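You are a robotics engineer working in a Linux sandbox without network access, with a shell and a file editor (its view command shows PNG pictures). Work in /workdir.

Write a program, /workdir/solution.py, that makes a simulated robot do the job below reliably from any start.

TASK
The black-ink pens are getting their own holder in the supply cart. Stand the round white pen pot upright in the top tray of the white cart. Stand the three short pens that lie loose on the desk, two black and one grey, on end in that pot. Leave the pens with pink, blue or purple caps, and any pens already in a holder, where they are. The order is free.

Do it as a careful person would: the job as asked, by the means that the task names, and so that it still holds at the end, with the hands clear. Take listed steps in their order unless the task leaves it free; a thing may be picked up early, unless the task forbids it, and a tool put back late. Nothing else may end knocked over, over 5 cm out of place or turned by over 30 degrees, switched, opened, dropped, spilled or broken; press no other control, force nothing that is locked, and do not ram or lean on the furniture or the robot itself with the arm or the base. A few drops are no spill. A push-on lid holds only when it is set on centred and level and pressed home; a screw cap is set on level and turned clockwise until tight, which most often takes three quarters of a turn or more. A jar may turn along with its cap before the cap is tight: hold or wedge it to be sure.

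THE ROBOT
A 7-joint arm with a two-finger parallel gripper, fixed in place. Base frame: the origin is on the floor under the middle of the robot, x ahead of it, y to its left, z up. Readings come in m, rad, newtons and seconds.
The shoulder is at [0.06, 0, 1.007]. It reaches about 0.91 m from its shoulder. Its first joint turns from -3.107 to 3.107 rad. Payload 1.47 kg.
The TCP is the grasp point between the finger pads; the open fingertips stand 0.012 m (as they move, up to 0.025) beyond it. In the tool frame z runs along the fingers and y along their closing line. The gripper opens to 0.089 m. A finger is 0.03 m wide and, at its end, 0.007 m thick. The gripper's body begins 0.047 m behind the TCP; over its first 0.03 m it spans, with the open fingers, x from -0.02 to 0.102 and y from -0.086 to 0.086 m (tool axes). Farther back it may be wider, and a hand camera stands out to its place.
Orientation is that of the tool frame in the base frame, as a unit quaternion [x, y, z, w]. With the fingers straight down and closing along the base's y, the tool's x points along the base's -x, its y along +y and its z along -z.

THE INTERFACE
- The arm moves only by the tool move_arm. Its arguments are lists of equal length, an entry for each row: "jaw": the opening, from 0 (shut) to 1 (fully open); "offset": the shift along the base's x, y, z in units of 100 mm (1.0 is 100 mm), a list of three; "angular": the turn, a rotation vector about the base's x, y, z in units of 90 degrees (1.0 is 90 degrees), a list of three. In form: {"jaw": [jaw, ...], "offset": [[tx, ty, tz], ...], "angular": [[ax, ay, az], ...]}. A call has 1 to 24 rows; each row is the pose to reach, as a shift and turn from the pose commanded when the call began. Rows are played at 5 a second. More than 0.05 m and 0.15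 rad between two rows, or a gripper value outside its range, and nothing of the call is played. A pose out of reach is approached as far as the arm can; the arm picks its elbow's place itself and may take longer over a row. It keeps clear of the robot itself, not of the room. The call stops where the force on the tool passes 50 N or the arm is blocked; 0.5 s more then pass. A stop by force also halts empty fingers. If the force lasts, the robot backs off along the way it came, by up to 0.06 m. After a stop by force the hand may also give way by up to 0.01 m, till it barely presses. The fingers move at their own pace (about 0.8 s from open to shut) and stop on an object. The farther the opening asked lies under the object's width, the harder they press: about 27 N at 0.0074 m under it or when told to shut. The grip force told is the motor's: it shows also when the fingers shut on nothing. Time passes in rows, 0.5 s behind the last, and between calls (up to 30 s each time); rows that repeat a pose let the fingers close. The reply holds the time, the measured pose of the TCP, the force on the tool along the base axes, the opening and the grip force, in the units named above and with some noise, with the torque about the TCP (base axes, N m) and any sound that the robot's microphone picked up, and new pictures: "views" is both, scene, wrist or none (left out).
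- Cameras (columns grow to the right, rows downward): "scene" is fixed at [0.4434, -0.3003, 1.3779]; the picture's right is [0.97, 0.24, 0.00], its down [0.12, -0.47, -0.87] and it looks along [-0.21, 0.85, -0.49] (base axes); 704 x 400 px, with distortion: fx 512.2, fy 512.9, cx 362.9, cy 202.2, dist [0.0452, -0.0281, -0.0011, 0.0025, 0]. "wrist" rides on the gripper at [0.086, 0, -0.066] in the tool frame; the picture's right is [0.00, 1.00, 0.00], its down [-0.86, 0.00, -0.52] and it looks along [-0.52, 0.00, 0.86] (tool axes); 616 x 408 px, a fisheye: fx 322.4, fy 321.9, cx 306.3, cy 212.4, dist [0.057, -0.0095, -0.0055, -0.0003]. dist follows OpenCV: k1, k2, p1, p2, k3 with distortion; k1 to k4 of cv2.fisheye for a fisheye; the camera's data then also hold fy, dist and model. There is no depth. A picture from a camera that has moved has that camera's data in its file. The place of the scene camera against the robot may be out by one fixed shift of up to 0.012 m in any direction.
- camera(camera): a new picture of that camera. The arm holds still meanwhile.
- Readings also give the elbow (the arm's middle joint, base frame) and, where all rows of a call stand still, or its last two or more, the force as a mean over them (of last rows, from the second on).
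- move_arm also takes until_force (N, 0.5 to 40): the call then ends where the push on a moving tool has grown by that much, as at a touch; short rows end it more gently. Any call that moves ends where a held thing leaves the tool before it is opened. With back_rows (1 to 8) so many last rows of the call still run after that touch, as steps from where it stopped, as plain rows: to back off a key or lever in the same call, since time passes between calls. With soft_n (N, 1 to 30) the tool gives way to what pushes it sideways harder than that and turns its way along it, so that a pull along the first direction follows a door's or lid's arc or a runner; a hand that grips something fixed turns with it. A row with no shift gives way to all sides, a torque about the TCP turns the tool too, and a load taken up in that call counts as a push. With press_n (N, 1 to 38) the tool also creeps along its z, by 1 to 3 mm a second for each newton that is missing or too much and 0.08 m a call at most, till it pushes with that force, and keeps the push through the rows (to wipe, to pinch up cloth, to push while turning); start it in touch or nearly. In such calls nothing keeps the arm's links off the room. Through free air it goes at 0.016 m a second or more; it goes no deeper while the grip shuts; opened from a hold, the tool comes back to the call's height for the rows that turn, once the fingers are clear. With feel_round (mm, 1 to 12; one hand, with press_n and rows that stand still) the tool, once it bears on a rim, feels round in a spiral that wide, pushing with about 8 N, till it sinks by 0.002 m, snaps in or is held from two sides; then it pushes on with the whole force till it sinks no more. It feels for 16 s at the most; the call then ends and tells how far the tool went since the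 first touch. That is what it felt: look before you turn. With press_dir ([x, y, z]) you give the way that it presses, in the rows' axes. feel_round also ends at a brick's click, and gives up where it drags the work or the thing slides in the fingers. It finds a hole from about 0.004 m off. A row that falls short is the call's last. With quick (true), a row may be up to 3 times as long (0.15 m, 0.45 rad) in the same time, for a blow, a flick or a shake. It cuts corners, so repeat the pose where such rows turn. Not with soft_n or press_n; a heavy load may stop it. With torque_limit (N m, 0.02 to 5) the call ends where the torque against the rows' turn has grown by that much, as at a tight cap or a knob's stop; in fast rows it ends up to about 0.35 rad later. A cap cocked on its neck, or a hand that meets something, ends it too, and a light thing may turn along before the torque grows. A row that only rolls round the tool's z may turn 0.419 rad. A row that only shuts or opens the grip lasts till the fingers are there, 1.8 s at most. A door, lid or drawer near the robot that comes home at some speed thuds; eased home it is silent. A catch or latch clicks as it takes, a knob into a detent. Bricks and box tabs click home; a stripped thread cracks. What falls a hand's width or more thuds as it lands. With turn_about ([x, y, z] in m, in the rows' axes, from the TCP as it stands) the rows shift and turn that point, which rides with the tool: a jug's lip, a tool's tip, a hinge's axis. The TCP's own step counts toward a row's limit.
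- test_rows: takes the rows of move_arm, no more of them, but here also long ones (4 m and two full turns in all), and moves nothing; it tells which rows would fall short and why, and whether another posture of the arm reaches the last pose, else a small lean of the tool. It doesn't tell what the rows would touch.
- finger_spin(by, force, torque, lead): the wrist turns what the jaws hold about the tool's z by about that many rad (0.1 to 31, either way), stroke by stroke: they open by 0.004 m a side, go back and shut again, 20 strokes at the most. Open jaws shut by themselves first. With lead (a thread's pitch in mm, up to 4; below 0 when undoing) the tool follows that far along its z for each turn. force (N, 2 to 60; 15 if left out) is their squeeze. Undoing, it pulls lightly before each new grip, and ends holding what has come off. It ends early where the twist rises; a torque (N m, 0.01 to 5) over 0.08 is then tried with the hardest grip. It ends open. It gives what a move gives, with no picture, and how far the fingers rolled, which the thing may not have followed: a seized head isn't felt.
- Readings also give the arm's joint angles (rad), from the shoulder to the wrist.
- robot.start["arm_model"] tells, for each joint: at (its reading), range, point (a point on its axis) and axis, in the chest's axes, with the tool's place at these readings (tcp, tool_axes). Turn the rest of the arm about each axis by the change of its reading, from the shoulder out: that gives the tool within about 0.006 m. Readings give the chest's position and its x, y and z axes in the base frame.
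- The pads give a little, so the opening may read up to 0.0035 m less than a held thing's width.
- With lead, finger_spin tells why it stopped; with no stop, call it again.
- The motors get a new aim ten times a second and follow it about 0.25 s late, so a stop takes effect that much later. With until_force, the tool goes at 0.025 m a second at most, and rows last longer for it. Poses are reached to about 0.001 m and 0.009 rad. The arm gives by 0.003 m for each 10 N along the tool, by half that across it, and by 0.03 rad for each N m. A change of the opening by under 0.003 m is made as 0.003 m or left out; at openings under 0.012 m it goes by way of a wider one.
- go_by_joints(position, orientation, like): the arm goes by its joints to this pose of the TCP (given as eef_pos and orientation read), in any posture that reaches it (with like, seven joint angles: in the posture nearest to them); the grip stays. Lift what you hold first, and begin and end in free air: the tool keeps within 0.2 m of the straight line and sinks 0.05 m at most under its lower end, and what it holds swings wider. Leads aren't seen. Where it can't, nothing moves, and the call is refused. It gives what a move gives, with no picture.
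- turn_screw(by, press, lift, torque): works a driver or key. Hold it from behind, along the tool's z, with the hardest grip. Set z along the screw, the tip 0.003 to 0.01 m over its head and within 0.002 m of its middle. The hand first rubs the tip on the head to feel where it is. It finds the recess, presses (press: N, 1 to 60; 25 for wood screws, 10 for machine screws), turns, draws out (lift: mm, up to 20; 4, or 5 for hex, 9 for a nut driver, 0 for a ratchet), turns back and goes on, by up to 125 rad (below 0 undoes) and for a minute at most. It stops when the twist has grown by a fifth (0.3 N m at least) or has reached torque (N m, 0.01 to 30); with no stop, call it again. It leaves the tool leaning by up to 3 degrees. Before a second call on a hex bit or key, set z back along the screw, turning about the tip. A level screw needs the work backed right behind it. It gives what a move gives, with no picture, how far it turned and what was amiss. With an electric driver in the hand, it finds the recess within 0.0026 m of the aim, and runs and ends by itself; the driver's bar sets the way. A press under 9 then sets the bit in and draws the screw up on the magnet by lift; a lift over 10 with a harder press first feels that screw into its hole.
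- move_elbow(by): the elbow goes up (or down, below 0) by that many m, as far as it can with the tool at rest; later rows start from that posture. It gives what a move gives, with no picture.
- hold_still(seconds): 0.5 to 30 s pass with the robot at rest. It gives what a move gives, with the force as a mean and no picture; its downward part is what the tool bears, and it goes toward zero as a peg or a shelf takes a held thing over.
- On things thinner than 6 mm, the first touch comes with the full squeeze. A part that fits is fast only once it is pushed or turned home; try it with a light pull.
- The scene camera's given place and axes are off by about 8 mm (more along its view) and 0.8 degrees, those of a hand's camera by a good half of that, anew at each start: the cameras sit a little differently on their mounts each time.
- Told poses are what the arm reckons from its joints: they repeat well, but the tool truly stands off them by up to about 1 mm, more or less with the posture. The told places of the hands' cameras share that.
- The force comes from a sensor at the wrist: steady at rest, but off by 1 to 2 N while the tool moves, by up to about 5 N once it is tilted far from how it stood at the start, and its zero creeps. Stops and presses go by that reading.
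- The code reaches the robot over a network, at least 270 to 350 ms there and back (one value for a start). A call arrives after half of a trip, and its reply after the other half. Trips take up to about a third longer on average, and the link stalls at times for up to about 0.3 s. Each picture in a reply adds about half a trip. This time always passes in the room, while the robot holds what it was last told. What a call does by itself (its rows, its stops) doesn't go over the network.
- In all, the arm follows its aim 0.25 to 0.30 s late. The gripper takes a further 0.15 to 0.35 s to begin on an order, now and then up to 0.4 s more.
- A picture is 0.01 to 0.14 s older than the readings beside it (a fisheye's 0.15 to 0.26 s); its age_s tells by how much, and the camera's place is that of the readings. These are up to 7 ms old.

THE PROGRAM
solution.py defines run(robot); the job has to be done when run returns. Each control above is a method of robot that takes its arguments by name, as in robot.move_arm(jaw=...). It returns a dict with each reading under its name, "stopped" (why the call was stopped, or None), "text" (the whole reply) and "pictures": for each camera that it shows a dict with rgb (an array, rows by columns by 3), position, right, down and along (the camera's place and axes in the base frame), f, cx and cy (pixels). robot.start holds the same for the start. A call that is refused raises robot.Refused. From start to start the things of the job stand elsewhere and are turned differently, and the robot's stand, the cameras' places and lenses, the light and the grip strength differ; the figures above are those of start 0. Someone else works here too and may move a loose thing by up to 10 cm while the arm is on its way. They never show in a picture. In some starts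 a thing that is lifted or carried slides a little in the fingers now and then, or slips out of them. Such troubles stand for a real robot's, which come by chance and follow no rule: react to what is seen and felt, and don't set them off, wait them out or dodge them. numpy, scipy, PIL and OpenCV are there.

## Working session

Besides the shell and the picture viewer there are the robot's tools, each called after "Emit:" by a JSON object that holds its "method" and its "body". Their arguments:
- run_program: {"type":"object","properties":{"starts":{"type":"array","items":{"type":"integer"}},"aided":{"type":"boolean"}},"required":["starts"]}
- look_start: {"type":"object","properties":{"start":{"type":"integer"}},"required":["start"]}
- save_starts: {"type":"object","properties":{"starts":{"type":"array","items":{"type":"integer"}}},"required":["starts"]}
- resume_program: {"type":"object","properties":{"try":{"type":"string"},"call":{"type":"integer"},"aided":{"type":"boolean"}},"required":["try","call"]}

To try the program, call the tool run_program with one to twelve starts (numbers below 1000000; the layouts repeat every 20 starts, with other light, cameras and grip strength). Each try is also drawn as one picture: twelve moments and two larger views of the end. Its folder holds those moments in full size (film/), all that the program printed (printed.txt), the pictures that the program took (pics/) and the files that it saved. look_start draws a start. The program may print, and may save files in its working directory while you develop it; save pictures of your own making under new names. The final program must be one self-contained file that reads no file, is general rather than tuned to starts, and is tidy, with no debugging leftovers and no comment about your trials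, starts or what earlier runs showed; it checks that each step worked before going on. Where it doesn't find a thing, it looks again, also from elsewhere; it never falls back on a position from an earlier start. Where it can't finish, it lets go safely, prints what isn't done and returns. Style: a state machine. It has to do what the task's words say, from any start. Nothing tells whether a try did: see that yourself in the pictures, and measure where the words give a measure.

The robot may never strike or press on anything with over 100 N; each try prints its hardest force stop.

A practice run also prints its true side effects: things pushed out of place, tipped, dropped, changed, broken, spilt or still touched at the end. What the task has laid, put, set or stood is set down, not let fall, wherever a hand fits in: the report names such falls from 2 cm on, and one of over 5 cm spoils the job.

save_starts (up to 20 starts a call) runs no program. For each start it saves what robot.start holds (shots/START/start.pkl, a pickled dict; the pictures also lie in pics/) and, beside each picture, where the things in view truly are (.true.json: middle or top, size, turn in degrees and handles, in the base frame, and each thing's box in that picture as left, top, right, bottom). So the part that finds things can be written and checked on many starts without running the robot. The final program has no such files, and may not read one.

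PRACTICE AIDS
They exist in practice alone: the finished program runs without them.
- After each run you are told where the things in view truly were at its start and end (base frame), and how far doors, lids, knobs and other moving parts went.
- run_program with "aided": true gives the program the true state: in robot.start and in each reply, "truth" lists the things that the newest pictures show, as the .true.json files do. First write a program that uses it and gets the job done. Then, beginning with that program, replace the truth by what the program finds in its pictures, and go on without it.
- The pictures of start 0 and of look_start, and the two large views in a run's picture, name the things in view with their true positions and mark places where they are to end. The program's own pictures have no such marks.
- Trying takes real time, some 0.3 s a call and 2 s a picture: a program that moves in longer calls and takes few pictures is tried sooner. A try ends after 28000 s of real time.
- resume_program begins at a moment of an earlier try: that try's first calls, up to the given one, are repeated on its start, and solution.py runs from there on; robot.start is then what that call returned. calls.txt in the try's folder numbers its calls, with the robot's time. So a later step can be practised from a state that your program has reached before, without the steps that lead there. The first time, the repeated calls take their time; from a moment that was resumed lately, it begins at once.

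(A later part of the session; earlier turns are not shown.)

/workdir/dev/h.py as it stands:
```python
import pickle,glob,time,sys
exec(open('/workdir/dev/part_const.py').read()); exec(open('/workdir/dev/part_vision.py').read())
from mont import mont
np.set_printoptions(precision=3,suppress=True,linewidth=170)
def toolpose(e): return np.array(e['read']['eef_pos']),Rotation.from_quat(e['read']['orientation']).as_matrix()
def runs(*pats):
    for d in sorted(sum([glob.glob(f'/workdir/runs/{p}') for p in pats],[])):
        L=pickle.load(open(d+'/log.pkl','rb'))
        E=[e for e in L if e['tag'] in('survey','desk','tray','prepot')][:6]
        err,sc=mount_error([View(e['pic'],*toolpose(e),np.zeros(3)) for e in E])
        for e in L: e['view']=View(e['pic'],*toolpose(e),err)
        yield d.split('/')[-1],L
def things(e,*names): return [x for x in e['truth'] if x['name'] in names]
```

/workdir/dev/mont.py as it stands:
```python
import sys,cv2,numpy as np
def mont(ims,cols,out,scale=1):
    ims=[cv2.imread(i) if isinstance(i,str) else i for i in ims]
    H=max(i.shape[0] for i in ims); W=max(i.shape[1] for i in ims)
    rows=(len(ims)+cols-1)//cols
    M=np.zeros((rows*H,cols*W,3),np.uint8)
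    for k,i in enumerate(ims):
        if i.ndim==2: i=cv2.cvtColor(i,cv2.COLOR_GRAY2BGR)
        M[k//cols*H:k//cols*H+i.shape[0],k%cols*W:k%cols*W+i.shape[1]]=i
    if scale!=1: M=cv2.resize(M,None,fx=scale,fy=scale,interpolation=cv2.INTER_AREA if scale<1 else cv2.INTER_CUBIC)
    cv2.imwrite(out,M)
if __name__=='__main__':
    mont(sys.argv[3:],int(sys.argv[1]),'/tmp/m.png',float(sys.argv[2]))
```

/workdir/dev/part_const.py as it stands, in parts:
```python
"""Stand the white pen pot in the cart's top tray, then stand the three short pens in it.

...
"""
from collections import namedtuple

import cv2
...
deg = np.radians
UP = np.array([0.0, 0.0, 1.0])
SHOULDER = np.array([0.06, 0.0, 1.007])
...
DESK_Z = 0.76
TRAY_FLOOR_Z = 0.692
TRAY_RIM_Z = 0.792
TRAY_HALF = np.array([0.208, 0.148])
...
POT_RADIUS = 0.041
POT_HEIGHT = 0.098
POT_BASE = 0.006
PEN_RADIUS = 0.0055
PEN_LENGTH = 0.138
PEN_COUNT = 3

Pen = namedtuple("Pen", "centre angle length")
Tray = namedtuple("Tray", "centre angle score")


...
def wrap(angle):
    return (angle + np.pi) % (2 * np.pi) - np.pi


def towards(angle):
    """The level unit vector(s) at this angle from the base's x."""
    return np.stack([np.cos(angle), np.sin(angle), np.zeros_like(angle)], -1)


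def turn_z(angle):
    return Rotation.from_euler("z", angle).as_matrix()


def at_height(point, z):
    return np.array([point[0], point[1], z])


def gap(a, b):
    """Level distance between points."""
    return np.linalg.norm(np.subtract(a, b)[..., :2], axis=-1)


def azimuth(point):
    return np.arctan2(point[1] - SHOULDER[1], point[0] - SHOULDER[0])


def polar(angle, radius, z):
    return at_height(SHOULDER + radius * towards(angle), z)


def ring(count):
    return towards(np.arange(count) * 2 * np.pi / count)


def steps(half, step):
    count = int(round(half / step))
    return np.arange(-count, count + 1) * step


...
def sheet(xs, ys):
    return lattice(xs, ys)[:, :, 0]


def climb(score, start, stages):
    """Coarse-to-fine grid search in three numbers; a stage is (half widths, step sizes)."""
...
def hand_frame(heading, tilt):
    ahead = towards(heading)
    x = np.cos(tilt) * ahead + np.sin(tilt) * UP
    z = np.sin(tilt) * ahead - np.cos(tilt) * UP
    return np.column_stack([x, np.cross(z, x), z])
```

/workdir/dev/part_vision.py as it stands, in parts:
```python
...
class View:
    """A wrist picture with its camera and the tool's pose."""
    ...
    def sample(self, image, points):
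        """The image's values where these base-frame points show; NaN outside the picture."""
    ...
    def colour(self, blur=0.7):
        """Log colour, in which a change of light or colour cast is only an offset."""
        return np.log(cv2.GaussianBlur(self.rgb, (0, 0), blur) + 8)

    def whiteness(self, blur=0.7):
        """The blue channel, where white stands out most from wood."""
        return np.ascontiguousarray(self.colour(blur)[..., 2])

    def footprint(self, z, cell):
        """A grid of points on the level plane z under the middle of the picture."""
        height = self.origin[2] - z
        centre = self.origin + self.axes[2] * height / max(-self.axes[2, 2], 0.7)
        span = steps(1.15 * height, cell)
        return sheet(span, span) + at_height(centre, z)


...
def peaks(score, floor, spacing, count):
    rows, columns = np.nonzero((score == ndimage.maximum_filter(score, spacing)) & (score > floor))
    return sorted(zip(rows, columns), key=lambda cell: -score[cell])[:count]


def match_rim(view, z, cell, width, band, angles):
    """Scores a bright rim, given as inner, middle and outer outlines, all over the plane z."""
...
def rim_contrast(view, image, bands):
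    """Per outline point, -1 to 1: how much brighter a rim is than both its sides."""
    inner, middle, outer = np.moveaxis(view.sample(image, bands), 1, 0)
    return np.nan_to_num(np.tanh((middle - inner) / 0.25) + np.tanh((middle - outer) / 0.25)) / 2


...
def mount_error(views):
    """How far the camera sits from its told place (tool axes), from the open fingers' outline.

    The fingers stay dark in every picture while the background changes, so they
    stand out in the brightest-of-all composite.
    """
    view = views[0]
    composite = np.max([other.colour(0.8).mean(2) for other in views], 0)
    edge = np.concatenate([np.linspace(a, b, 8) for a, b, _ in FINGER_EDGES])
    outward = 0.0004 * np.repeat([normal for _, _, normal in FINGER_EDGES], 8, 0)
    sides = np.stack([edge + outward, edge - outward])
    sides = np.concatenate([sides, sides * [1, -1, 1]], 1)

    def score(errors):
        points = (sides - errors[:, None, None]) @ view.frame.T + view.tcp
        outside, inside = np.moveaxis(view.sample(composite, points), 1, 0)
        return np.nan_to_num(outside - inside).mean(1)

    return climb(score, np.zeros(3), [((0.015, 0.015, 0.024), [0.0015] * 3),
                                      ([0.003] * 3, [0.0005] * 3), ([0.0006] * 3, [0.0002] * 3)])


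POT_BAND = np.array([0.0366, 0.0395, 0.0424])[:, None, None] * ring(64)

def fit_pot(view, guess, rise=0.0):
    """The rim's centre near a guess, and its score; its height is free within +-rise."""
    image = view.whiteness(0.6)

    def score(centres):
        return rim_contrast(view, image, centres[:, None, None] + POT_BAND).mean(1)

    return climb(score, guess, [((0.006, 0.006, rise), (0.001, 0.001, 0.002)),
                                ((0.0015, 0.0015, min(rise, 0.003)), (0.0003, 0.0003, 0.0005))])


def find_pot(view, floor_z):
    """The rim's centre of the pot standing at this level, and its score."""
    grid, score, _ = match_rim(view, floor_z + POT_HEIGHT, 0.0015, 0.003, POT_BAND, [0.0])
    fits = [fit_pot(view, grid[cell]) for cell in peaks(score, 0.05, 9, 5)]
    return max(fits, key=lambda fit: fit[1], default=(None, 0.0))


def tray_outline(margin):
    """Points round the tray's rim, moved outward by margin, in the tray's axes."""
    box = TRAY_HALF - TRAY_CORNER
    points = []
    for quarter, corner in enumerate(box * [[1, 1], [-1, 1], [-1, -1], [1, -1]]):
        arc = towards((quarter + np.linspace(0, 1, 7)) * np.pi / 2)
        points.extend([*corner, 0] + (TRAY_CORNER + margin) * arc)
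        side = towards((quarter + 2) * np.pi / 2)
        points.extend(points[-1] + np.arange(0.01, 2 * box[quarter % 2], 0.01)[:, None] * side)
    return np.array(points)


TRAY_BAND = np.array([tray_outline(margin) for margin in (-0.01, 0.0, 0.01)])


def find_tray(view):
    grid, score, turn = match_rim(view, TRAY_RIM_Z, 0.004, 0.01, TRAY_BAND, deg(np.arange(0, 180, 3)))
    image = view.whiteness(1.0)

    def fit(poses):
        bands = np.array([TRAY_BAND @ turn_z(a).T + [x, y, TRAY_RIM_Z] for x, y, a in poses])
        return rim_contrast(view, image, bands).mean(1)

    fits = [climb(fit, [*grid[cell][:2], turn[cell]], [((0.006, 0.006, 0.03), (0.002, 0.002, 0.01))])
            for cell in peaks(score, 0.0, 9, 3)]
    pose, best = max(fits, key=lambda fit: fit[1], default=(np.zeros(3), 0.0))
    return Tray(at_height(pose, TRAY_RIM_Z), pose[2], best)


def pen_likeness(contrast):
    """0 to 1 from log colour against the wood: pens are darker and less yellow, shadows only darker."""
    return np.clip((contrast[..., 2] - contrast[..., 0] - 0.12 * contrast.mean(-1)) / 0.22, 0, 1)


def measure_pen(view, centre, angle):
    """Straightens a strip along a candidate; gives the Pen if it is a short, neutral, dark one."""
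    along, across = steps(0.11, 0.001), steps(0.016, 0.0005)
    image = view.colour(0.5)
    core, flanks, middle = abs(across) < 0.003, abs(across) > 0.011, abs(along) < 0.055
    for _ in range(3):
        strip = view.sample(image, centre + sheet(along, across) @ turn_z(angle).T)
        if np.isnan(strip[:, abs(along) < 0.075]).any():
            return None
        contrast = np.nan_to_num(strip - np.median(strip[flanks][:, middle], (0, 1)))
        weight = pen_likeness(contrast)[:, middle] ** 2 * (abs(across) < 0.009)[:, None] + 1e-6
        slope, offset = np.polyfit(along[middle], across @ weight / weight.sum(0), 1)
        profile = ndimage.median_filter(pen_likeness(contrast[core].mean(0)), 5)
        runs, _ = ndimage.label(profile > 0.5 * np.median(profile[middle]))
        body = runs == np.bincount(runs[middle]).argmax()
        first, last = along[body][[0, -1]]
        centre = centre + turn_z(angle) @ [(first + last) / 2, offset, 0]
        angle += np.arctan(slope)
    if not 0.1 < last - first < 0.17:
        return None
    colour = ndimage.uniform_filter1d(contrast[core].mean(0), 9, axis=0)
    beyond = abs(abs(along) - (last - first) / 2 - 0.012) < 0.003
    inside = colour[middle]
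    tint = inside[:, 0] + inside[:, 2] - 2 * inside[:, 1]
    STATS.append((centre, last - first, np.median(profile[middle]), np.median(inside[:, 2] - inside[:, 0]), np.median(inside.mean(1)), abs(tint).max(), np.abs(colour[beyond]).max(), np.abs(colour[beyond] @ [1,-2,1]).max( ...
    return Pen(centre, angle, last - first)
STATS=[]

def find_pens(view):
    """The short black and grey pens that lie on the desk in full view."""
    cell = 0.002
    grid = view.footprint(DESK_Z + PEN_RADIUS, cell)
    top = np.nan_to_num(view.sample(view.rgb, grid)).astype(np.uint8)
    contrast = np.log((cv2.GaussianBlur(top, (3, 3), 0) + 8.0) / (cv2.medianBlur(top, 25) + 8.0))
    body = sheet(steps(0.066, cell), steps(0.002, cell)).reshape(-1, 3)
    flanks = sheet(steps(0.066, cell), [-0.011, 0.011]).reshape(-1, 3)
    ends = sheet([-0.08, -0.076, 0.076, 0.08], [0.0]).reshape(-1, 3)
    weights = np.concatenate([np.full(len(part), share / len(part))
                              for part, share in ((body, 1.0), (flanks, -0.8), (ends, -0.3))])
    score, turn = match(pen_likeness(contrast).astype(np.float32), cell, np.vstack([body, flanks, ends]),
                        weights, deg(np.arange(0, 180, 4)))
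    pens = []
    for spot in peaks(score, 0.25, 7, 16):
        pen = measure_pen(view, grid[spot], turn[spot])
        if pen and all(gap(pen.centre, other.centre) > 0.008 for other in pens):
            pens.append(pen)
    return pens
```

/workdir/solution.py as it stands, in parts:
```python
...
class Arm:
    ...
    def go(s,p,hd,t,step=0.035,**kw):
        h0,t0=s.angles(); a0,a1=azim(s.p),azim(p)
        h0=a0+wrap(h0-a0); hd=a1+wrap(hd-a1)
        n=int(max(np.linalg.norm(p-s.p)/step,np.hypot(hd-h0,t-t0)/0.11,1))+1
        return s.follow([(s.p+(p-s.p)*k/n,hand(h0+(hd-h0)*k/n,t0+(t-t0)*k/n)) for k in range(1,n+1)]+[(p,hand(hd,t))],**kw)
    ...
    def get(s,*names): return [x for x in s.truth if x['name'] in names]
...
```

View /tmp/m.png

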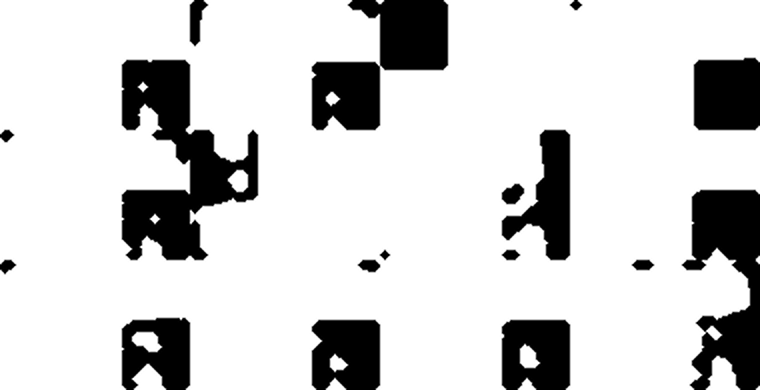

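```bash
cd /workdir/dev; cp ../solution.py aided_v1.py
python - <<'EOF'
import re
c=open('part_const.py').read()
c=c.replace("from collections import namedtuple\n","from collections import Counter, namedtuple\nfrom enum import Enum, auto\n")
c=c.replace('''Pen = namedtuple("Pen", "centre angle length")
Tray = namedtuple("Tray", "centre angle score")
''','''# How the things are handled.
PAD_CORNER = np.array([-0.015, 0.0, 0.0245])  # tool axes: what meets the desk in a tilted pinch
PEN_GRIP = 0.018                              # from the pen's end
PEN_JAW = 0.28
PEN_LEAN = deg(17)                            # from upright, while it goes into the pot
PEN_LANES = (0.0, 0.016, -0.016)              # side by side across the pot
POT_CARRY_Z = 1.01
SAFE_Z = 1.05

Pose = namedtuple("Pose", "tcp heading tilt")
Tray = namedtuple("Tray", "centre angle score")
Pot = namedtuple("Pot", "rim score")
Pen = namedtuple("Pen", "centre angle")
Hold = namedtuple("Hold", "point slant tip")  # of a pen, in tool axes; slant from z toward x
''')
c=c.rstrip()+'''


def slanted(slant):
    """The unit vector(s) in the tool's x-z plane at this angle from its z."""
    return np.stack([np.sin(slant), np.zeros_like(slant), np.cos(slant)], -1)


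def placing(point, target, heading, tilt):
    """The pose that brings a point given in tool axes to the target."""
    return Pose(target - hand_frame(heading, tilt) @ point, heading, tilt)


def shifted(pose, offset):
    return pose._replace(tcp=pose.tcp + offset)


def in_tray(tray, point):
    return (abs((point - tray.centre) @ turn_z(tray.angle))[:2] < TRAY_HALF).all()


'''
open('part_const.py','w').write(c)

v=open('part_vision.py').read()
v=v.replace('''(0.0005] * 3), ([0.0006] * 3, [0.0002] * 3)])''','XX')
v=v.replace('''([0.003] * 3, [0.0005] * 3), ([0.0006] * 3, [0.0002] * 3)])''','''([0.003] * 3, [0.0005] * 3), ([0.0006] * 3, [0.0002] * 3)])[0]''')
a=v.index('def fit_pot'); b=v.index('def tray_outline')
v=v[:a]+'''def fit_pot(view, guess, rise=0.0):
    """The pot whose rim's centre is near a guess; its height is free within +-rise."""
    image = view.whiteness(0.6)

    def score(centres):
        return rim_contrast(view, image, centres[:, None, None] + POT_BAND).mean(1)

    return Pot(*climb(score, guess, [((0.006, 0.006, rise), (0.001, 0.001, 0.002)),
                                     ((0.0015, 0.0015, min(rise, 0.003)), (0.0003, 0.0003, 0.0005))]))


def pot_candidates(view, floor_z):
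    grid, score, _ = match_rim(view, floor_z + POT_HEIGHT, 0.0015, 0.003, POT_BAND, [0.0])
    return [fit_pot(view, grid[cell]) for cell in peaks(score, 0.05, 9, 5)]


def best_of(finds, least):
    return max((find for find in finds if find and find.score > least),
               key=lambda find: find.score, default=None)


def hollow_against_wood(view, rim):
    """Whether a rim encloses something darker and less yellow than what lies round it."""
    radii = np.array([0.01, 0.02, 0.03, 0.055, 0.06, 0.07])[:, None, None]
    colours = np.nan_to_num(view.sample(view.colour(), rim + radii * ring(24)))
    red, green, blue = np.subtract(*np.median(colours.reshape(2, -1, 3), 1))
    return blue - red > 0.08 and red + green + blue < 0


def find_pot_on_desk(view, least=0.4):
    return best_of([pot for pot in pot_candidates(view, DESK_Z) if hollow_against_wood(view, pot.rim)], least)


def find_pot_in_tray(view, tray):
    return best_of([pot for pot in pot_candidates(view, TRAY_FLOOR_Z) if in_tray(tray, pot.rim)], 0.35)


def count_pens_in_pot(view, rim):
    """Pens that stand in the pot lean on its rim; each hides its own width of it."""
    radii = np.array([0.0388, 0.0395, 0.0402])[:, None, None]
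    white = np.nan_to_num(view.sample(view.whiteness(0.5), rim + radii * ring(240))).max(0)
    hidden = (ndimage.grey_closing(white, 61, mode="wrap") - white > 0.35).astype(int)
    hidden = ndimage.grey_opening(ndimage.grey_closing(hidden, 5, mode="wrap"), 5, mode="wrap")
    return round(hidden.mean() * np.pi * radii.mean() / PEN_RADIUS)


'''+v[b:]
v=v.replace("def find_tray(view):","def find_tray(view, least=0.42):")
a=v.index("    pose, best = max(fits"); b=v.index('def pen_likeness')
v=v[:a]+'''    return best_of([Tray(at_height(pose, TRAY_RIM_Z), pose[2], fitness) for pose, fitness in fits], least)


def free_spot(view, tray):
    """The point of the tray's floor farthest from walls and contents, and that distance."""
    cell = 0.004
    grid = sheet(*(steps(half - 0.02, cell) for half in TRAY_HALF)) @ turn_z(tray.angle).T
    grid += at_height(tray.centre, TRAY_FLOOR_Z)
    white = ndimage.grey_closing(np.nan_to_num(view.sample(view.colour().min(2), grid)), 5)
    bare = ndimage.binary_opening(white > np.percentile(white, 70) - 0.7, iterations=2)
    taken = ndimage.binary_opening(~bare, iterations=2)
    room = ndimage.distance_transform_edt(np.pad(~taken, 1))[1:-1, 1:-1] * cell
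    return grid[room > room.max() - cell].mean(0), room.max()


'''+v[b:]
a=v.index("    if not 0.1 < last - first"); b=v.index('def find_pens')
v=v[:a]+'''    colour = ndimage.uniform_filter1d(contrast[core].mean(0), 9, axis=0)
    tint = abs(colour @ [1, -2, 1])
    short = abs(last - first - PEN_LENGTH) < 0.017
    neutral = np.median(colour[middle] @ [-1, 0, 1]) < 0.5 and tint[middle].max() < 0.21
    dark = np.median(profile[middle]) > 0.6 and np.median(colour[middle]) < 0.15
    no_coloured_cap = tint[abs(abs(along) - (last - first) / 2 - 0.012) < 0.003].max() < 0.2
    on_wood = np.median(strip[flanks][:, middle] @ [1, 0, -1]) > 0.1
    return Pen(centre, angle) if short and neutral and dark and no_coloured_cap and on_wood else None


'''+v[b:]
v=v.replace("    cell = 0.002\n    grid = view.footprint(DESK_Z + PEN_RADIUS, cell)","    cell = max(0.0015, (view.origin[2] - DESK_Z) / 160)\n    grid = view.footprint(DESK_Z + PEN_RADIUS, cell)")
v=v.replace("cv2.medianBlur(top, 25)","cv2.medianBlur(top, int(0.025 / cell) * 2 + 1)")
v=v.rstrip()+'''


def lettering(view, hold, changes):
    """Normalised prints of a held pen's upper side, were it turned, slid and skewed by these changes."""
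    turn, slide, skew = np.transpose(changes)
    along = np.arange(0.01, PEN_LENGTH - PEN_GRIP, 0.001) + slide[:, None]
    start = hold.point + 0.9 * PEN_RADIUS * slanted(hold.slant + turn + np.pi / 2)
    way = slanted(hold.slant + turn) + skew[:, None] * [0, 1, 0]
    line = start[:, None] + along[..., None] * way[:, None]
    points = line[:, :, None] + sheet([0.0], steps(0.003, 0.001))[:, 0]
    prints = np.nan_to_num(view.sample(view.colour(0.8).mean(2), points @ view.frame.T + view.tcp))
    prints = (prints - ndimage.uniform_filter1d(prints, 15, axis=1)).reshape(len(changes), -1)
    return prints / (np.linalg.norm(prints, axis=1, keepdims=True) + 1e-6)


def track_pen(view, first_view, first_hold):
    """How a pen sits in the fingers now, from its lettering as seen when it was taken; None if unclear."""
    known = lettering(first_view, first_hold, np.zeros((1, 3)))[0]
    (turn, slide, skew), score = climb(
        lambda changes: lettering(view, first_hold, changes) @ known, [-0.45, 0.0, 0.0],
        [((0.7, 0.018, 0.02), (0.02, 0.001, 0.01)), ((0.03, 0.002, 0.01), (0.005, 0.0005, 0.005))])
    slant = first_hold.slant + turn
    tip = first_hold.point + (PEN_LENGTH - PEN_GRIP + slide) * (slanted(slant) + [0, skew, 0])
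    return Hold(first_hold.point, slant, tip) if score > 0.45 else None


'''
open('part_vision.py','w').write(v)
EOF
cat > part_arm.py <<'EOF'
# ---------------------------------------------------------------- the arm

class Halt(Exception):
    """A step went wrong in a way that calls for a fresh look."""


class Impossible(Exception):
    """The job cannot be finished."""


class Kinematics:
    """Joint angles with the elbow up, from the arm's model."""

    def __init__(self, start):
        model, chest = start["arm_model"], np.array(start["chest position"])
        self.rest = np.array(model["at"])
        self.limits = np.array(model["range"]).T
        self.points = np.array(model["point"]) + chest
        self.axes = np.array(model["axis"])
        self.tcp = np.array(model["tcp"]) + chest
        self.frame = Rotation.from_quat(start["orientation"]).as_matrix()

    def forward(self, joints):
        turn, shift, points, axes = np.eye(3), np.zeros(3), [], []
        for point, axis, angle in zip(self.points, self.axes, joints - self.rest):
            points.append(turn @ point + shift)
            axes.append(turn @ axis)
            step = cv2.Rodrigues(axis * angle)[0]
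            turn, shift = turn @ step, shift + turn @ (point - step @ point)
        tcp = turn @ self.tcp + shift
        return tcp, turn @ self.frame, np.cross(axes, tcp - np.array(points)).T, np.transpose(axes)

    def solve(self, pose, joints):
        goal = hand_frame(pose.heading, pose.tilt)
        for _ in range(60):
            tcp, frame, linear, angular = self.forward(joints)
            error = np.r_[pose.tcp - tcp, 0.3 * cv2.Rodrigues(goal @ frame.T)[0].ravel(), -0.1 * joints[2]]
            if np.linalg.norm(error) < 5e-4:
                return joints
            jacobian = np.vstack([linear, 0.3 * angular, 0.1 * np.eye(7)[2]])
            step = np.linalg.solve(jacobian.T @ jacobian + 1e-4 * np.eye(7), jacobian.T @ error)
            joints = joints + step * min(1, 0.4 / abs(step).max())
        return None

    def posture(self, pose):
        bearing = azimuth(pose.tcp)
        easy = Pose(polar(bearing, np.clip(gap(pose.tcp, SHOULDER), 0.5, 0.6), pose.tcp[2]), pose.heading, 0.0)
        joints = self.solve(easy, np.array([bearing, 0.4, 0, 1.6, 0, 1.2, wrap(bearing - pose.heading)]))
        return None if joints is None else self.solve(pose, joints)

    def reaches(self, pose, elbow_bend):
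        """Whether the pose, and the way up from it, leave the elbow bent and the joints in range."""
        postures = [self.posture(shifted(pose, rise * UP)) for rise in (0.0, 0.14)]
        return all(joints is not None and joints[3] > elbow_bend
                   and (joints > self.limits[0] + 0.1).all() and (joints < self.limits[1] - 0.1).all()
                   for joints in postures)


class Arm:
    """Moves that raise Halt where they do not arrive; guarded ones tell whether they touched."""

    def __init__(self, robot):
        self.robot = robot
        self.kinematics = Kinematics(robot.start)
        self.mount_error = np.zeros(3)
        self.jaw = 1.0
        self.note(robot.start)

    def note(self, reading):
        self.reading = reading
        self.tcp = np.array(reading["eef_pos"])
        self.frame = Rotation.from_quat(reading["orientation"]).as_matrix()

    @property
    def pose(self):
        heading = np.arctan2(self.frame[1, 1], self.frame[0, 1]) + np.pi / 2
        return Pose(self.tcp, heading, np.arctan2(self.frame[2, 0], -self.frame[2, 2]))

    def holds(self, radius):
        return self.jaw == 0 and abs(self.reading["opening"] - 2 * radius) < 0.004

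    def play(self, rows, **options):
        for first in range(0, len(rows), 24):
            part = rows[first:first + 24]
            turns = [Rotation.from_matrix(frame @ self.frame.T).as_rotvec() for _, frame in part]
            self.note(self.robot.move_arm(
                jaw=[self.jaw] * len(part), offset=[((tcp - self.tcp) * 10).tolist() for tcp, _ in part],
                angular=(np.array(turns) / deg(90)).tolist(), **options))
            stop = self.reading["stopped"]
            if stop and "until_force" in options:
                return True
            if stop or np.linalg.norm(self.tcp - part[-1][0]) > 0.008:
                raise Halt(stop or "the arm fell short of its aim")
        return False

    def sweep(self, goal, step, encode, decode, **options):
        """Moves evenly in the coordinates that encode gives, in rows at most step long."""
        ends = np.array([[*encode(pose.tcp), wrap(pose.heading - azimuth(pose.tcp)) + azimuth(pose.tcp), pose.tilt]
                         for pose in (self.pose, goal)])
        trace = np.array([decode(*place[:3]) for place in np.linspace(*ends, 21)])
        length = 20 * np.linalg.norm(np.diff(trace, axis=0), axis=1).max()
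        count = int(max(length / step, np.linalg.norm(ends[1, 3:] - ends[0, 3:]) / 0.11)) + 1
        rows = [(decode(*place[:3]), hand_frame(*place[3:])) for place in np.linspace(*ends, count + 1)[1:]]
        return self.play(rows + rows[-1:], **options)

    def line(self, goal, step=0.03, **options):
        return self.sweep(goal, step, tuple, lambda *tcp: np.array(tcp), **options)

    def swing(self, goal):
        """Goes round the shoulder."""
        self.sweep(goal, 0.035, lambda tcp: (azimuth(tcp), gap(tcp, SHOULDER), tcp[2]), polar)

    def shift(self, offset, step=0.03, **options):
        return self.line(shifted(self.pose, offset), step, **options)

    def rise(self, z=SAFE_Z):
        if self.tcp[2] < z - 0.01:
            self.shift((z - self.tcp[2]) * UP)

    def feel(self, contact, force, creep):
        """Goes toward a pose at which a touch is due, the last of the way in rows of creep."""
        return (self.line(shifted(contact, 0.008 * UP), 0.005, until_force=force)
                or self.line(shifted(contact, -0.008 * UP), creep, until_force=force))

    def travel(self, goal):
        """Goes through free air, by the joints where it can, so that the elbow ends up."""
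        joints = self.kinematics.posture(goal)
        if joints is not None:
            orientation = Rotation.from_matrix(hand_frame(goal.heading, goal.tilt)).as_quat()
            with suppress(self.robot.Refused):
                self.note(self.robot.go_by_joints(
                    position=goal.tcp.tolist(), orientation=orientation.tolist(), like=joints.tolist()))
                if self.reading["stopped"]:
                    raise Halt(self.reading["stopped"])
                return
        self.swing(goal)

    def grip(self, jaw):
        self.jaw = jaw
        self.play([(self.tcp, self.frame)] * 3)

    def look(self):
        self.play([(self.tcp, self.frame)], views="wrist")
        return View(self.reading["pictures"]["wrist"], self.tcp, self.frame, self.mount_error)


EOF
cat > part_job.py <<'EOF'
# ---------------------------------------------------------------- the job

class State(Enum):
    SURVEY = auto()
    FIND_TRAY = auto()
    FIND_POT = auto()
    GRASP_POT = auto()
    LIFT_POT = auto()
    CARRY_POT = auto()
    CHECK_POT = auto()
    FIND_PEN = auto()
    GRASP_PEN = auto()
    CARRY_PEN = auto()
    AIM_PEN = auto()
    INSERT_PEN = auto()
    CHECK_PENS = auto()
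    PUT_BACK = auto()
    RECOVER = auto()
    DONE = auto()


MOST_VISITS = 14
SURVEY_VANTAGE = (0.5, 1.15, deg(42))  # radius, height and tilt of the hand
TRAY_VANTAGES = [(0.55, 1.1, deg(31)), SURVEY_VANTAGE]
POT_VANTAGES = [(0.6, 1.1, deg(42)), (0.5, 1.1, deg(28))]
PEN_VANTAGES = [(0.55, 1.05, deg(35)), (0.66, 1.05, deg(45)), (0.45, 1.05, deg(25))]


class Job:
    """Each state is the method of its name, which returns the next state."""

    def __init__(self, robot):
        self.arm = Arm(robot)
        self.views = []            # taken with open fingers; they calibrate the camera
        self.tray_bearing = self.pot_bearing = self.pen_bearing = azimuth(self.arm.tcp)
        self.tray = self.spot = self.pot = self.pen = None
        self.taken_at = None       # the pose in which the thing in the hand was grasped
        self.rim_in_hand = None
        self.first_view = self.first_hold = self.hold = None
        self.pot_placed = False
        self.pens_standing = 0
        self.setbacks = 0          # with the pen that is next

    def run(self):
        state, visits = State.SURVEY, Counter()
        while state is not State.DONE:
            visits[state] += 1
            if visits[state] > MOST_VISITS:
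                raise Impossible(f"the step {state.name} keeps failing")
            try:
                state = getattr(self, state.name.lower())()
            except (Halt, self.arm.robot.Refused) as trouble:
                print(f"{state.name}: {trouble}")
                state = State.RECOVER

    # ---- looking

    def look_from(self, bearing, vantage):
        radius, z, tilt = vantage
        self.arm.travel(Pose(polar(bearing, radius, z), bearing, tilt))
        self.views.append(self.arm.look())
        return self.views[-1]

    def search(self, what, find, bearing, vantages):
        """Looks along a bearing, then to both sides of it, then the same from elsewhere."""
        self.arm.rise()
        for turns in ([0, -25, 25], [50, -50]):
            for vantage in vantages:
                for turn in deg(turns):
                    found = find(self.look_from(bearing + turn, vantage))
                    if found:
                        return found
        raise Impossible(f"{what} was not found")

    def survey(self):
        home = azimuth(self.arm.tcp)
        trays, pots = [], []
        for turn in deg([0, -35, 35]):
            view = self.look_from(home + turn, SURVEY_VANTAGE)
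            trays.append(find_tray(view, 0.0))
            pots.append(find_pot_on_desk(view, 0.0))
        tray, pot = best_of(trays, 0.3), best_of(pots, 0.25)
        self.tray_bearing = azimuth(tray.centre) if tray else home
        self.pot_bearing = azimuth(pot.rim) if pot else home
        return State.FIND_TRAY

    def find_tray(self):
        self.tray = self.search("the cart's top tray", find_tray, self.tray_bearing, TRAY_VANTAGES)
        self.tray_bearing = azimuth(self.tray.centre)
        if abs(wrap(self.tray_bearing - azimuth(self.arm.tcp))) > deg(10):
            return State.FIND_TRAY
        self.spot, room = free_spot(self.views[-1], self.tray)
        if room < POT_RADIUS + 0.02:
            raise Impossible("the tray has no room for the pot")
        if towards(self.tray.angle) @ (self.spot - self.tray.centre) < 0:
            self.tray = self.tray._replace(angle=wrap(self.tray.angle + np.pi))  # toward its free end
        return State.FIND_POT

    # ---- the pot

    def see_pot(self, view):
        return best_of([find_pot_on_desk(view), find_pot_in_tray(view, self.tray)], 0.4)

    def find_pot(self):
        self.pot = self.search("the pot, standing upright,", self.see_pot, self.pot_bearing, POT_VANTAGES)
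        self.pot_bearing = azimuth(self.pot.rim)
        if in_tray(self.tray, self.pot.rim):
            return State.CHECK_POT
        self.pen_bearing = self.pot_bearing
        self.arm.mount_error = mount_error(self.views)
        return State.GRASP_POT

    def pot_grasp(self):
        """The most upright grasp round the pot that is within easy reach, and its standoff."""
        for tilt in deg(np.arange(20, 61, 8)):
            depth = (0.042 - POT_RADIUS * np.sin(tilt)) / np.cos(tilt)  # keeps the palm off the rim
            grasp = Pose(self.pot.rim - depth * UP, azimuth(self.pot.rim), tilt)
            if self.arm.kinematics.reaches(grasp, 0.8):
                break
        return grasp

    @staticmethod
    def standoff(grasp):
        return shifted(grasp, 0.02 * UP - 0.06 * hand_frame(grasp.heading, grasp.tilt)[:, 2])

    def grasp_pot(self):
        arm, aimed = self.arm, self.pot.rim
        arm.line(self.standoff(self.pot_grasp()))
        self.pot = find_pot_on_desk(arm.look())
        if not self.pot:
            return State.FIND_POT
        if gap(self.pot.rim, aimed) > 0.012:
            return State.GRASP_POT
        self.taken_at = self.pot_grasp()
        arm.line(self.standoff(self.taken_at))
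        if arm.line(self.taken_at, 0.005, until_force=4):
            arm.line(self.standoff(arm.pose), 0.015)
            return State.GRASP_POT
        arm.grip(0)
        if not arm.holds(POT_RADIUS):
            self.release_pot()
            return State.GRASP_POT
        self.rim_in_hand = (self.pot.rim - arm.tcp) @ arm.frame
        return State.LIFT_POT

    def pot_sag(self):
        """How far the held pot has slid down in the fingers."""
        view = self.arm.look()
        if not self.arm.holds(POT_RADIUS):
            raise Halt("the pot is no longer in the fingers")
        rim = view.tcp + view.frame @ self.rim_in_hand
        return rim[2] - fit_pot(view, rim - 0.02 * UP, 0.026).rim[2]

    def lift_pot(self):
        for height, step in ((self.arm.tcp[2] + 0.04, 0.01), (POT_CARRY_Z, 0.02)):
            self.arm.shift((height - self.arm.tcp[2]) * UP, step)
            if self.pot_sag() > 0.012:
                print("The pot slid in the fingers; taking it anew.")
                return State.PUT_BACK
        return State.CARRY_POT

    def carry_pot(self):
        self.arm.swing(Pose(at_height(self.spot, POT_CARRY_Z), azimuth(self.spot), self.taken_at.tilt))
        self.set_pot_down(TRAY_FLOOR_Z)
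        return State.CHECK_POT

    def set_pot_down(self, floor_z):
        """Lowers the pot until it stands, and only then lets go."""
        arm = self.arm
        for _ in range(3):
            height = (arm.tcp + arm.frame @ self.rim_in_hand)[2] - self.pot_sag() - POT_HEIGHT - floor_z
            contact = shifted(arm.pose, -height * UP)
            if height > 0.05:
                arm.line(shifted(contact, 0.04 * UP), 0.02)
            if arm.feel(contact, 3, 0.002) and arm.holds(POT_RADIUS) and arm.tcp[2] < contact.tcp[2] + 0.008:
                return self.release_pot()
        raise Halt("the pot found no floor where one should be")

    def release_pot(self):
        self.arm.grip(1)
        self.arm.line(self.standoff(self.arm.pose), 0.015)

    def check_pot(self):
        self.pot = find_pot_in_tray(self.arm.look(), self.tray)
        if not self.pot:
            self.pot = self.search("the pot, standing in the tray,", lambda view: find_pot_in_tray(view, self.tray),
                                   azimuth(self.spot), TRAY_VANTAGES)
        self.pot_placed = True
        return State.FIND_PEN

    # ---- the pens

    def find_pen(self):
        pens = self.search("a pen", find_pens, self.pen_bearing, PEN_VANTAGES)
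        pens.sort(key=lambda pen: gap(pen.centre, SHOULDER))
        self.pen = pens.pop(self.setbacks % len(pens))
        self.pen_bearing = azimuth(np.mean([pen.centre for pen in pens or [self.pen]], 0))
        return State.GRASP_PEN

    def pen_grasp(self):
        """A pinch at one end, tilted along the pen; a little askew only where reach demands it."""
        centre, angle = self.pen
        ways = sorted([angle, angle + np.pi], key=lambda way: abs(wrap(way - azimuth(centre))))
        for skew, tilt, way in product(deg([0, 12, -12, 24, -24]), deg([45, 55]), ways):
            pinch = at_height(centre, DESK_Z) - (PEN_LENGTH / 2 - PEN_GRIP) * towards(way)
            grasp = placing(PAD_CORNER, pinch, way + skew, tilt)
            if abs(wrap(grasp.heading - azimuth(grasp.tcp))) < deg(110) and self.arm.kinematics.reaches(grasp, 0.4):
                return grasp
        raise Impossible("a pen lies out of reach")

    def grasp_pen(self):
        arm, aimed = self.arm, self.pen_grasp()
        arm.travel(shifted(aimed, 0.13 * UP))
        arm.line(shifted(aimed, 0.05 * UP - 0.01 * towards(aimed.heading)))
        pens = find_pens(arm.look())
        if not pens:
            self.pen_bearing = azimuth(self.pen.centre)
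            return State.FIND_PEN
        self.pen = min(pens, key=lambda pen: gap(pen.centre, self.pen.centre))
        grasp = self.pen_grasp()
        if gap(grasp.tcp, aimed.tcp) > 0.02 or abs(wrap(grasp.heading - aimed.heading)) > deg(15):
            arm.shift(0.08 * UP)
            return State.GRASP_PEN
        arm.grip(PEN_JAW)
        arm.line(shifted(grasp, 0.02 * UP), 0.015)
        if not arm.feel(grasp, 3, 0.001) or arm.tcp[2] > grasp.tcp[2] + 0.006:
            raise Halt("the fingers did not meet the desk beside the pen")
        arm.shift(0.0008 * UP)
        arm.grip(0)
        if not arm.holds(PEN_RADIUS):
            arm.grip(PEN_JAW)
            raise Halt("the fingers did not close on the pen")
        self.taken_at, self.first_view = arm.pose, arm.look()
        point, slant = PAD_CORNER + 0.0045 * UP @ arm.frame, deg(90) - grasp.tilt
        self.hold = self.first_hold = Hold(point, slant, point + (PEN_LENGTH - PEN_GRIP) * slanted(slant))
        return State.CARRY_PEN

    def confirm_pen(self):
        if not self.arm.holds(PEN_RADIUS):
            raise Halt("the pen is no longer in the fingers")

    def watch_pen(self):
        """Takes a picture and follows the pen's seat in the fingers."""
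        view = self.arm.look()
        self.confirm_pen()
        self.hold = track_pen(view, self.first_view, self.first_hold) or self.hold
        return view

    def upright_over(self, point, heading):
        """A high pose with the fingers down, in which a pen hangs clear of everything."""
        return Pose(polar(azimuth(point), np.clip(gap(point, SHOULDER), 0.56, 0.62), SAFE_Z), heading, deg(5))

    def carry_pen(self):
        arm = self.arm
        if gap(arm.tcp, self.taken_at.tcp) < 0.02:
            arm.shift(max(self.taken_at.tcp[2] + 0.12 - arm.tcp[2], 0) * UP, 0.012)
            self.confirm_pen()
        arm.swing(self.upright_over(arm.tcp, arm.pose.heading))
        self.confirm_pen()
        arm.swing(Pose(at_height(self.pot.rim, SAFE_Z), self.tray.angle, deg(-10)))
        self.confirm_pen()
        return State.AIM_PEN

    def pen_pose(self, ahead, height):
        """The pose with the pen's tip in its lane, this far toward the camera side and over the rim."""
        heading, tilt = self.tray.angle, min(PEN_LEAN - self.hold.slant, deg(5))
        lane = PEN_LANES[(self.pens_standing + self.setbacks) % len(PEN_LANES)]
        tip = self.pot.rim + turn_z(heading) @ [ahead, -lane, height]
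        return placing(self.hold.tip, tip, heading, tilt)

    def aim_pen(self):
        arm = self.arm
        arm.line(Pose(self.pot.rim + 0.19 * UP, self.tray.angle, deg(-10)))
        pot = find_pot_in_tray(self.watch_pen(), self.tray)
        if not pot:
            arm.line(Pose(at_height(self.tray.centre, SAFE_Z), self.tray.angle, deg(15)))
            pot = find_pot_in_tray(self.watch_pen(), self.tray)
        if not pot:
            raise Impossible("the pot no longer stands in the tray")
        moved, self.pot = gap(pot.rim, self.pot.rim), pot
        if self.hold.slant < deg(-15):
            print("The pen has swung too far in the fingers; taking it anew.")
            return State.PUT_BACK
        return State.AIM_PEN if moved > 0.02 else State.INSERT_PEN

    def insert_pen(self):
        arm = self.arm
        arm.line(self.pen_pose(0.003, 0.025), 0.015)
        self.watch_pen()
        entry = self.pen_pose(0.003, 0.012)
        arm.line(entry, 0.008)
        seated = self.pen_pose(0.015, POT_BASE - POT_HEIGHT)
        arm.feel(seated, 2.5, 0.0015)
        self.confirm_pen()
        if arm.tcp[2] > seated.tcp[2] + (0.02 if self.setbacks < 2 else 0.05):
            print("The pen met something on its way into the pot; trying beside it.")
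            self.setbacks += 1
            arm.line(shifted(entry, 0.02 * UP), 0.012)
            return State.AIM_PEN
        arm.grip(0.3)
        arm.shift(0.08 * UP, 0.02)
        arm.grip(1)
        return State.CHECK_PENS

    def check_pens(self):
        """Counts the pens in the pot, from other sides too while one seems to be missing."""
        counts = []
        for turn in deg([0, 30, -30]):
            heading = self.tray.angle + turn
            self.arm.line(Pose(self.pot.rim + 0.13 * UP + 0.02 * towards(heading), heading, deg(5)), 0.02)
            view = self.arm.look()
            pot = find_pot_in_tray(view, self.tray)
            if pot:
                self.pot = pot
                counts.append(count_pens_in_pot(view, pot.rim))
                if counts[-1] > self.pens_standing:
                    self.setbacks = 0
                    break
        self.arm.rise()
        if not counts:
            self.pot_placed = False
            return State.CHECK_POT
        self.pens_standing = min(max(counts), self.pens_standing + 1)
        return State.DONE if self.pens_standing == PEN_COUNT else State.FIND_PEN

    # ---- when something goes wrong

    def put_back(self):
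        """Sets what the hand holds down where it was taken."""
        arm, place = self.arm, self.taken_at
        if gap(arm.tcp, place.tcp) > 0.02:
            arm.rise()
            arm.swing(self.upright_over(place.tcp, place.heading) if arm.holds(PEN_RADIUS)
                      else place._replace(tcp=at_height(place.tcp, POT_CARRY_Z)))
        if arm.holds(POT_RADIUS):
            self.set_pot_down(DESK_Z)
            return State.GRASP_POT
        arm.swing(shifted(place, 0.14 * UP))
        arm.feel(place, 3, 0.0015)
        arm.grip(PEN_JAW)
        return State.RECOVER

    def recover(self):
        """Gets clear of everything, and goes on by what the hand holds."""
        arm = self.arm
        arm.look()
        if arm.holds(POT_RADIUS) or arm.holds(PEN_RADIUS):
            self.setbacks += 1
            return State.PUT_BACK
        arm.shift(np.clip(SAFE_Z - arm.tcp[2], 0, 0.12) * UP, 0.02)
        arm.grip(1)
        if self.spot is None:
            return State.FIND_TRAY
        if not self.pot_placed:
            self.pot_bearing = azimuth(arm.tcp)
            return State.FIND_POT
        if in_tray(self.tray, arm.tcp):
            return State.CHECK_PENS
        self.setbacks += 1
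        self.pen_bearing = azimuth(arm.tcp)
        return State.FIND_PEN

    def give_up(self, reason):
        arm = self.arm
        with suppress(Halt, arm.robot.Refused):
            if arm.holds(POT_RADIUS) or arm.holds(PEN_RADIUS):
                self.put_back()
        with suppress(Halt, arm.robot.Refused):
            arm.rise()
        print(f"Not finished: {reason}.")
        if not self.pot_placed:
            print("The pot does not stand in the tray.")
        print(f"{PEN_COUNT - self.pens_standing} of the {PEN_COUNT} pens do not stand in the pot.")


def run(robot):
    job = Job(robot)
    try:
        job.run()
    except Impossible as reason:
        job.give_up(reason)
    else:
        print("The pot stands in the top tray with the three pens in it.")
EOF
sed -i 's/^from enum import Enum, auto/from contextlib import suppress\nfrom enum import Enum, auto\nfrom itertools import product/' part_const.py
cat > part_debug.py <<'EOF'


# ======== DEV ONLY
import pickle as _pk, builtins as _b, traceback as _tb
_LOG=[]; _OUT=open('out.txt','w'); _ST=['']
def _w(*a): _OUT.write(' '.join(map(str,a))+'\n'); _OUT.flush()
def print(*a): _w('!!',*a); _b.print(*[str(x)[:90] for x in a])
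np.set_printoptions(precision=4,suppress=True,linewidth=200)
_note=Arm.note
def _note2(self,L):
    _note(self,L)
    _w('  ',L['t'],self.tcp,np.degrees(self.pose[1:]).round(0),'F',L['force'],'op',L['opening'],np.round(L['joint angles'],2),str(L.get('stopped') or '')[:70],L.get('heard','') or '')
    if 'wrist' in (L.get('pictures') or {}):
        _LOG.append(dict(tag=_ST[0],pic=L['pictures']['wrist'],truth=L.get('truth',[]),err=self.mount_error,read={k:v for k,v in L.items() if k not in('truth','pictures')}))
        for x in L.get('truth',[]):
            if x['name'] in('pen pot','drawing pen','fineliner'):
                rel=(np.array(x['centre'])-self.tcp)@self.frame
                if np.linalg.norm(rel)<0.2: _w('      see',len(_LOG)-1,x['name'],x['centre'],x['yaw'],x['tilt'],'tool',(rel*1000).round(1))
Arm.note=_note2
def _wrap_state(name):
    f=getattr(Job,name)
    def g(self):
        _ST[0]=name; _w('STATE',name); return f(self)
    setattr(Job,name,g)
for _s in State:
    if _s is not State.DONE: _wrap_state(_s.name.lower())
def _wrap_fn(name):
    f=globals()[name]
    def g(*a,**k):
        r=f(*a,**k); _w('    >',name,len(_LOG)-1,str(r).replace('array','').replace('np.float64','').replace('np.float32','')); return r
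    globals()[name]=g
for _n in 'find_tray find_pot_on_desk find_pot_in_tray find_pens track_pen count_pens_in_pot free_spot mount_error'.split(): _wrap_fn(_n)
_sag=Job.pot_sag
def _sag2(self):
    r=_sag(self); _w('    > sag',round(r,4)); return r
Job.pot_sag=_sag2
_run=run
def run(robot):
    try: _run(robot)
    except Exception: _w(_tb.format_exc()); raise
    finally: _pk.dump(_LOG,open('log.pkl','wb'))
EOF
cat > build.sh <<'EOF'
#!/bin/bash
cd /workdir/dev
cat part_const.py part_vision.py part_arm.py part_job.py > final.py
if [ "$1" = dev ]; then cat final.py part_debug.py > ../solution.py; else cp final.py ../solution.py; fi
python -m pyflakes final.py 2>/dev/null; python -c "import ast;ast.parse(open('/workdir/solution.py').read())"; awk 'length>120{print FILENAME": "FNR" too long"}' final.py; wc -l final.py
EOF
chmod +x build.sh; ./build.sh dev
sed -i 's/err,sc=mount_error/err=mount_error/; s/^exec(open(.*$/exec(open("\/workdir\/dev\/final.py").read())/' h.py
cat > t2.py <<'EOF'
from h import *
import collections
C=collections.Counter(); E=collections.defaultdict(list)
for n,L in runs('005_start[3-9]','004_start[12]'):
    for i,e in enumerate(L):
        v=e['view']; tag=e['tag']
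        if tag in('survey','desk','tray','pens','prepen'):
            P=find_pens(v)
            tr=[np.array(x['centre'])+towards(deg(x['yaw']+90))*0.008 for x in things(e,'drawing pen','fineliner') if x['tilt']==90 and x['centre'][2]>0.75]
            C[tag,'true']+=len(tr)
            for p in P:
                m=[t for t in tr if gap(t,p.centre)<0.012]
                if m: C[tag,'found']+=1
                else: print('false',n,i,tag,p)
print(sorted(C.items()))
EOF
python t2.py; python -c "
import pickle; s=pickle.load(open('/workdir/shots/0/start.pkl','rb')); print(s['arm_model']['range'])"
```

```text
938 final.py
[[-3.05433, 3.05433], [-2.02458, 2.05949], [-3.05433, 3.05433], [-0.05236, 3.15905], [-3.05433, 3.05433], [-1.65806, 3.10669], [-3.05433, 3.05433]]Traceback (most recent call last):
  File "/workdir/dev/t2.py", line 8, in <module>
    P=find_pens(v)
  File "<string>", line 380, in find_pens
  File "<string>", line 360, in measure_pen
    return umr_maximum(a, axis, None, out, keepdims, initial, where)
ValueError: zero-size array to reduction operation maximum which has no identity
```

```bash
cd /workdir/dev; python - <<'EOF'
v=open('part_vision.py').read()
v=v.replace("""    short = abs(last - first - PEN_LENGTH) < 0.017
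""","")
v=v.replace("""    colour = ndimage.uniform_filter1d(contrast[core].mean(0), 9, axis=0)
""","""    if abs(last - first - PEN_LENGTH) > 0.017:
        return None
    colour = ndimage.uniform_filter1d(contrast[core].mean(0), 9, axis=0)
""")
v=v.replace("if short and neutral","if neutral")
open('part_vision.py','w').write(v)
EOF
./build.sh dev; wc -l part_*.py; python t2.py
```

```text
939 final.py
  146 part_arm.py
  134 part_const.py
   41 part_debug.py
  383 part_job.py
  276 part_vision.py
  980 total
false 004_start1 11 pens Pen(centre=array([0.136, 0.533, 0.765]), angle=np.float64(3.0445640166921017))
false 005_start3 1 survey Pen(centre=array([0.571, 0.386, 0.765]), angle=np.float64(0.8626899621783161))
false 005_start3 4 tray Pen(centre=array([0.479, 0.461, 0.765]), angle=np.float64(0.7704975637056165))
false 005_start7 2 survey Pen(centre=array([0.591, 0.457, 0.765]), angle=np.float64(1.5665268127761711))
false 005_start7 4 tray Pen(centre=array([0.438, 0.429, 0.765]), angle=np.float64(1.5799111081235004))
false 005_start7 5 desk Pen(centre=array([0.174, 0.727, 0.765]), angle=np.float64(1.6201416306000138))
false 005_start8 4 desk Pen(centre=array([0.178, 0.724, 0.765]), angle=np.float64(1.606788599880569))
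false 005_start9 2 survey Pen(centre=array([-0.115,  0.473,  0.765]), angle=np.float64(0.9128395593165819))
false 005_start9 4 desk Pen(centre=array([0.172, 0.622, 0.765]), angle=np.float64(1.5887211758713762))
false 005_start9 14 pens Pen(centre=array([0.139, 0.526, 0.765]), angle=np.float64(2.9951122007251305))
false 005_start9 23 pens Pen(centre=array([0.138, 0.526, 0.765]), angle=np.float64(2.9871694754813873))
false 005_start9 23 pens Pen(centre=array([ 0.547, -0.012,  0.765]), angle=np.float64(1.786058222358735))
false 005_start9 32 pens Pen(centre=array([ 0.546, -0.016,  0.765]), angle=np.float64(1.7756947628050492))
[(('desk', 'found'), 15), (('desk', 'true'), 27), (('pens', 'found'), 54), (('pens', 'true'), 54), (('prepen', 'found'), 56), (('prepen', 'true'), 54), (('survey', 'found'), 45), (('survey', 'true'), 72), (('tray', 'found'), 2), (('tray', 'true'), 27)]
```

```bash
cd /workdir/dev; cat > t6.py <<'EOF'
from h import *
cases={'004_start1':[(11,0.136,0.533,3.04)],'005_start3':[(1,0.571,0.386,0.86),(4,0.479,0.461,0.77)],'005_start7':[(2,0.591,0.457,1.566),(4,0.438,0.429,1.58),(5,0.174,0.727,1.62)],'005_start8':[(4,0.178,0.724,1.607)],'005_start9':[(2,-0.115,0.473,0.91),(4,0.172,0.622,1.589),(14,0.139,0.526,2.995),(23,0.547,-0.012,1.786)]}
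ims=[]
for n,L in runs(*cases):
    for i,x,y,a in cases[n]:
        v=L[i]['view']
        s=np.nan_to_num(v.sample(v.rgb,np.array([x,y,0.7655])+sheet(steps(0.12,0.0007),steps(0.05,0.0007))@turn_z(a).T)).astype(np.uint8)[::-1,:,::-1].copy()
        cv2.putText(s,f'{n[4:]} {i}',(3,12),0,0.45,(0,255,0),1); ims.append(s)
mont(ims,4,'/tmp/m.png',1)
EOF
python t6.py
```

```text
(no output)
```

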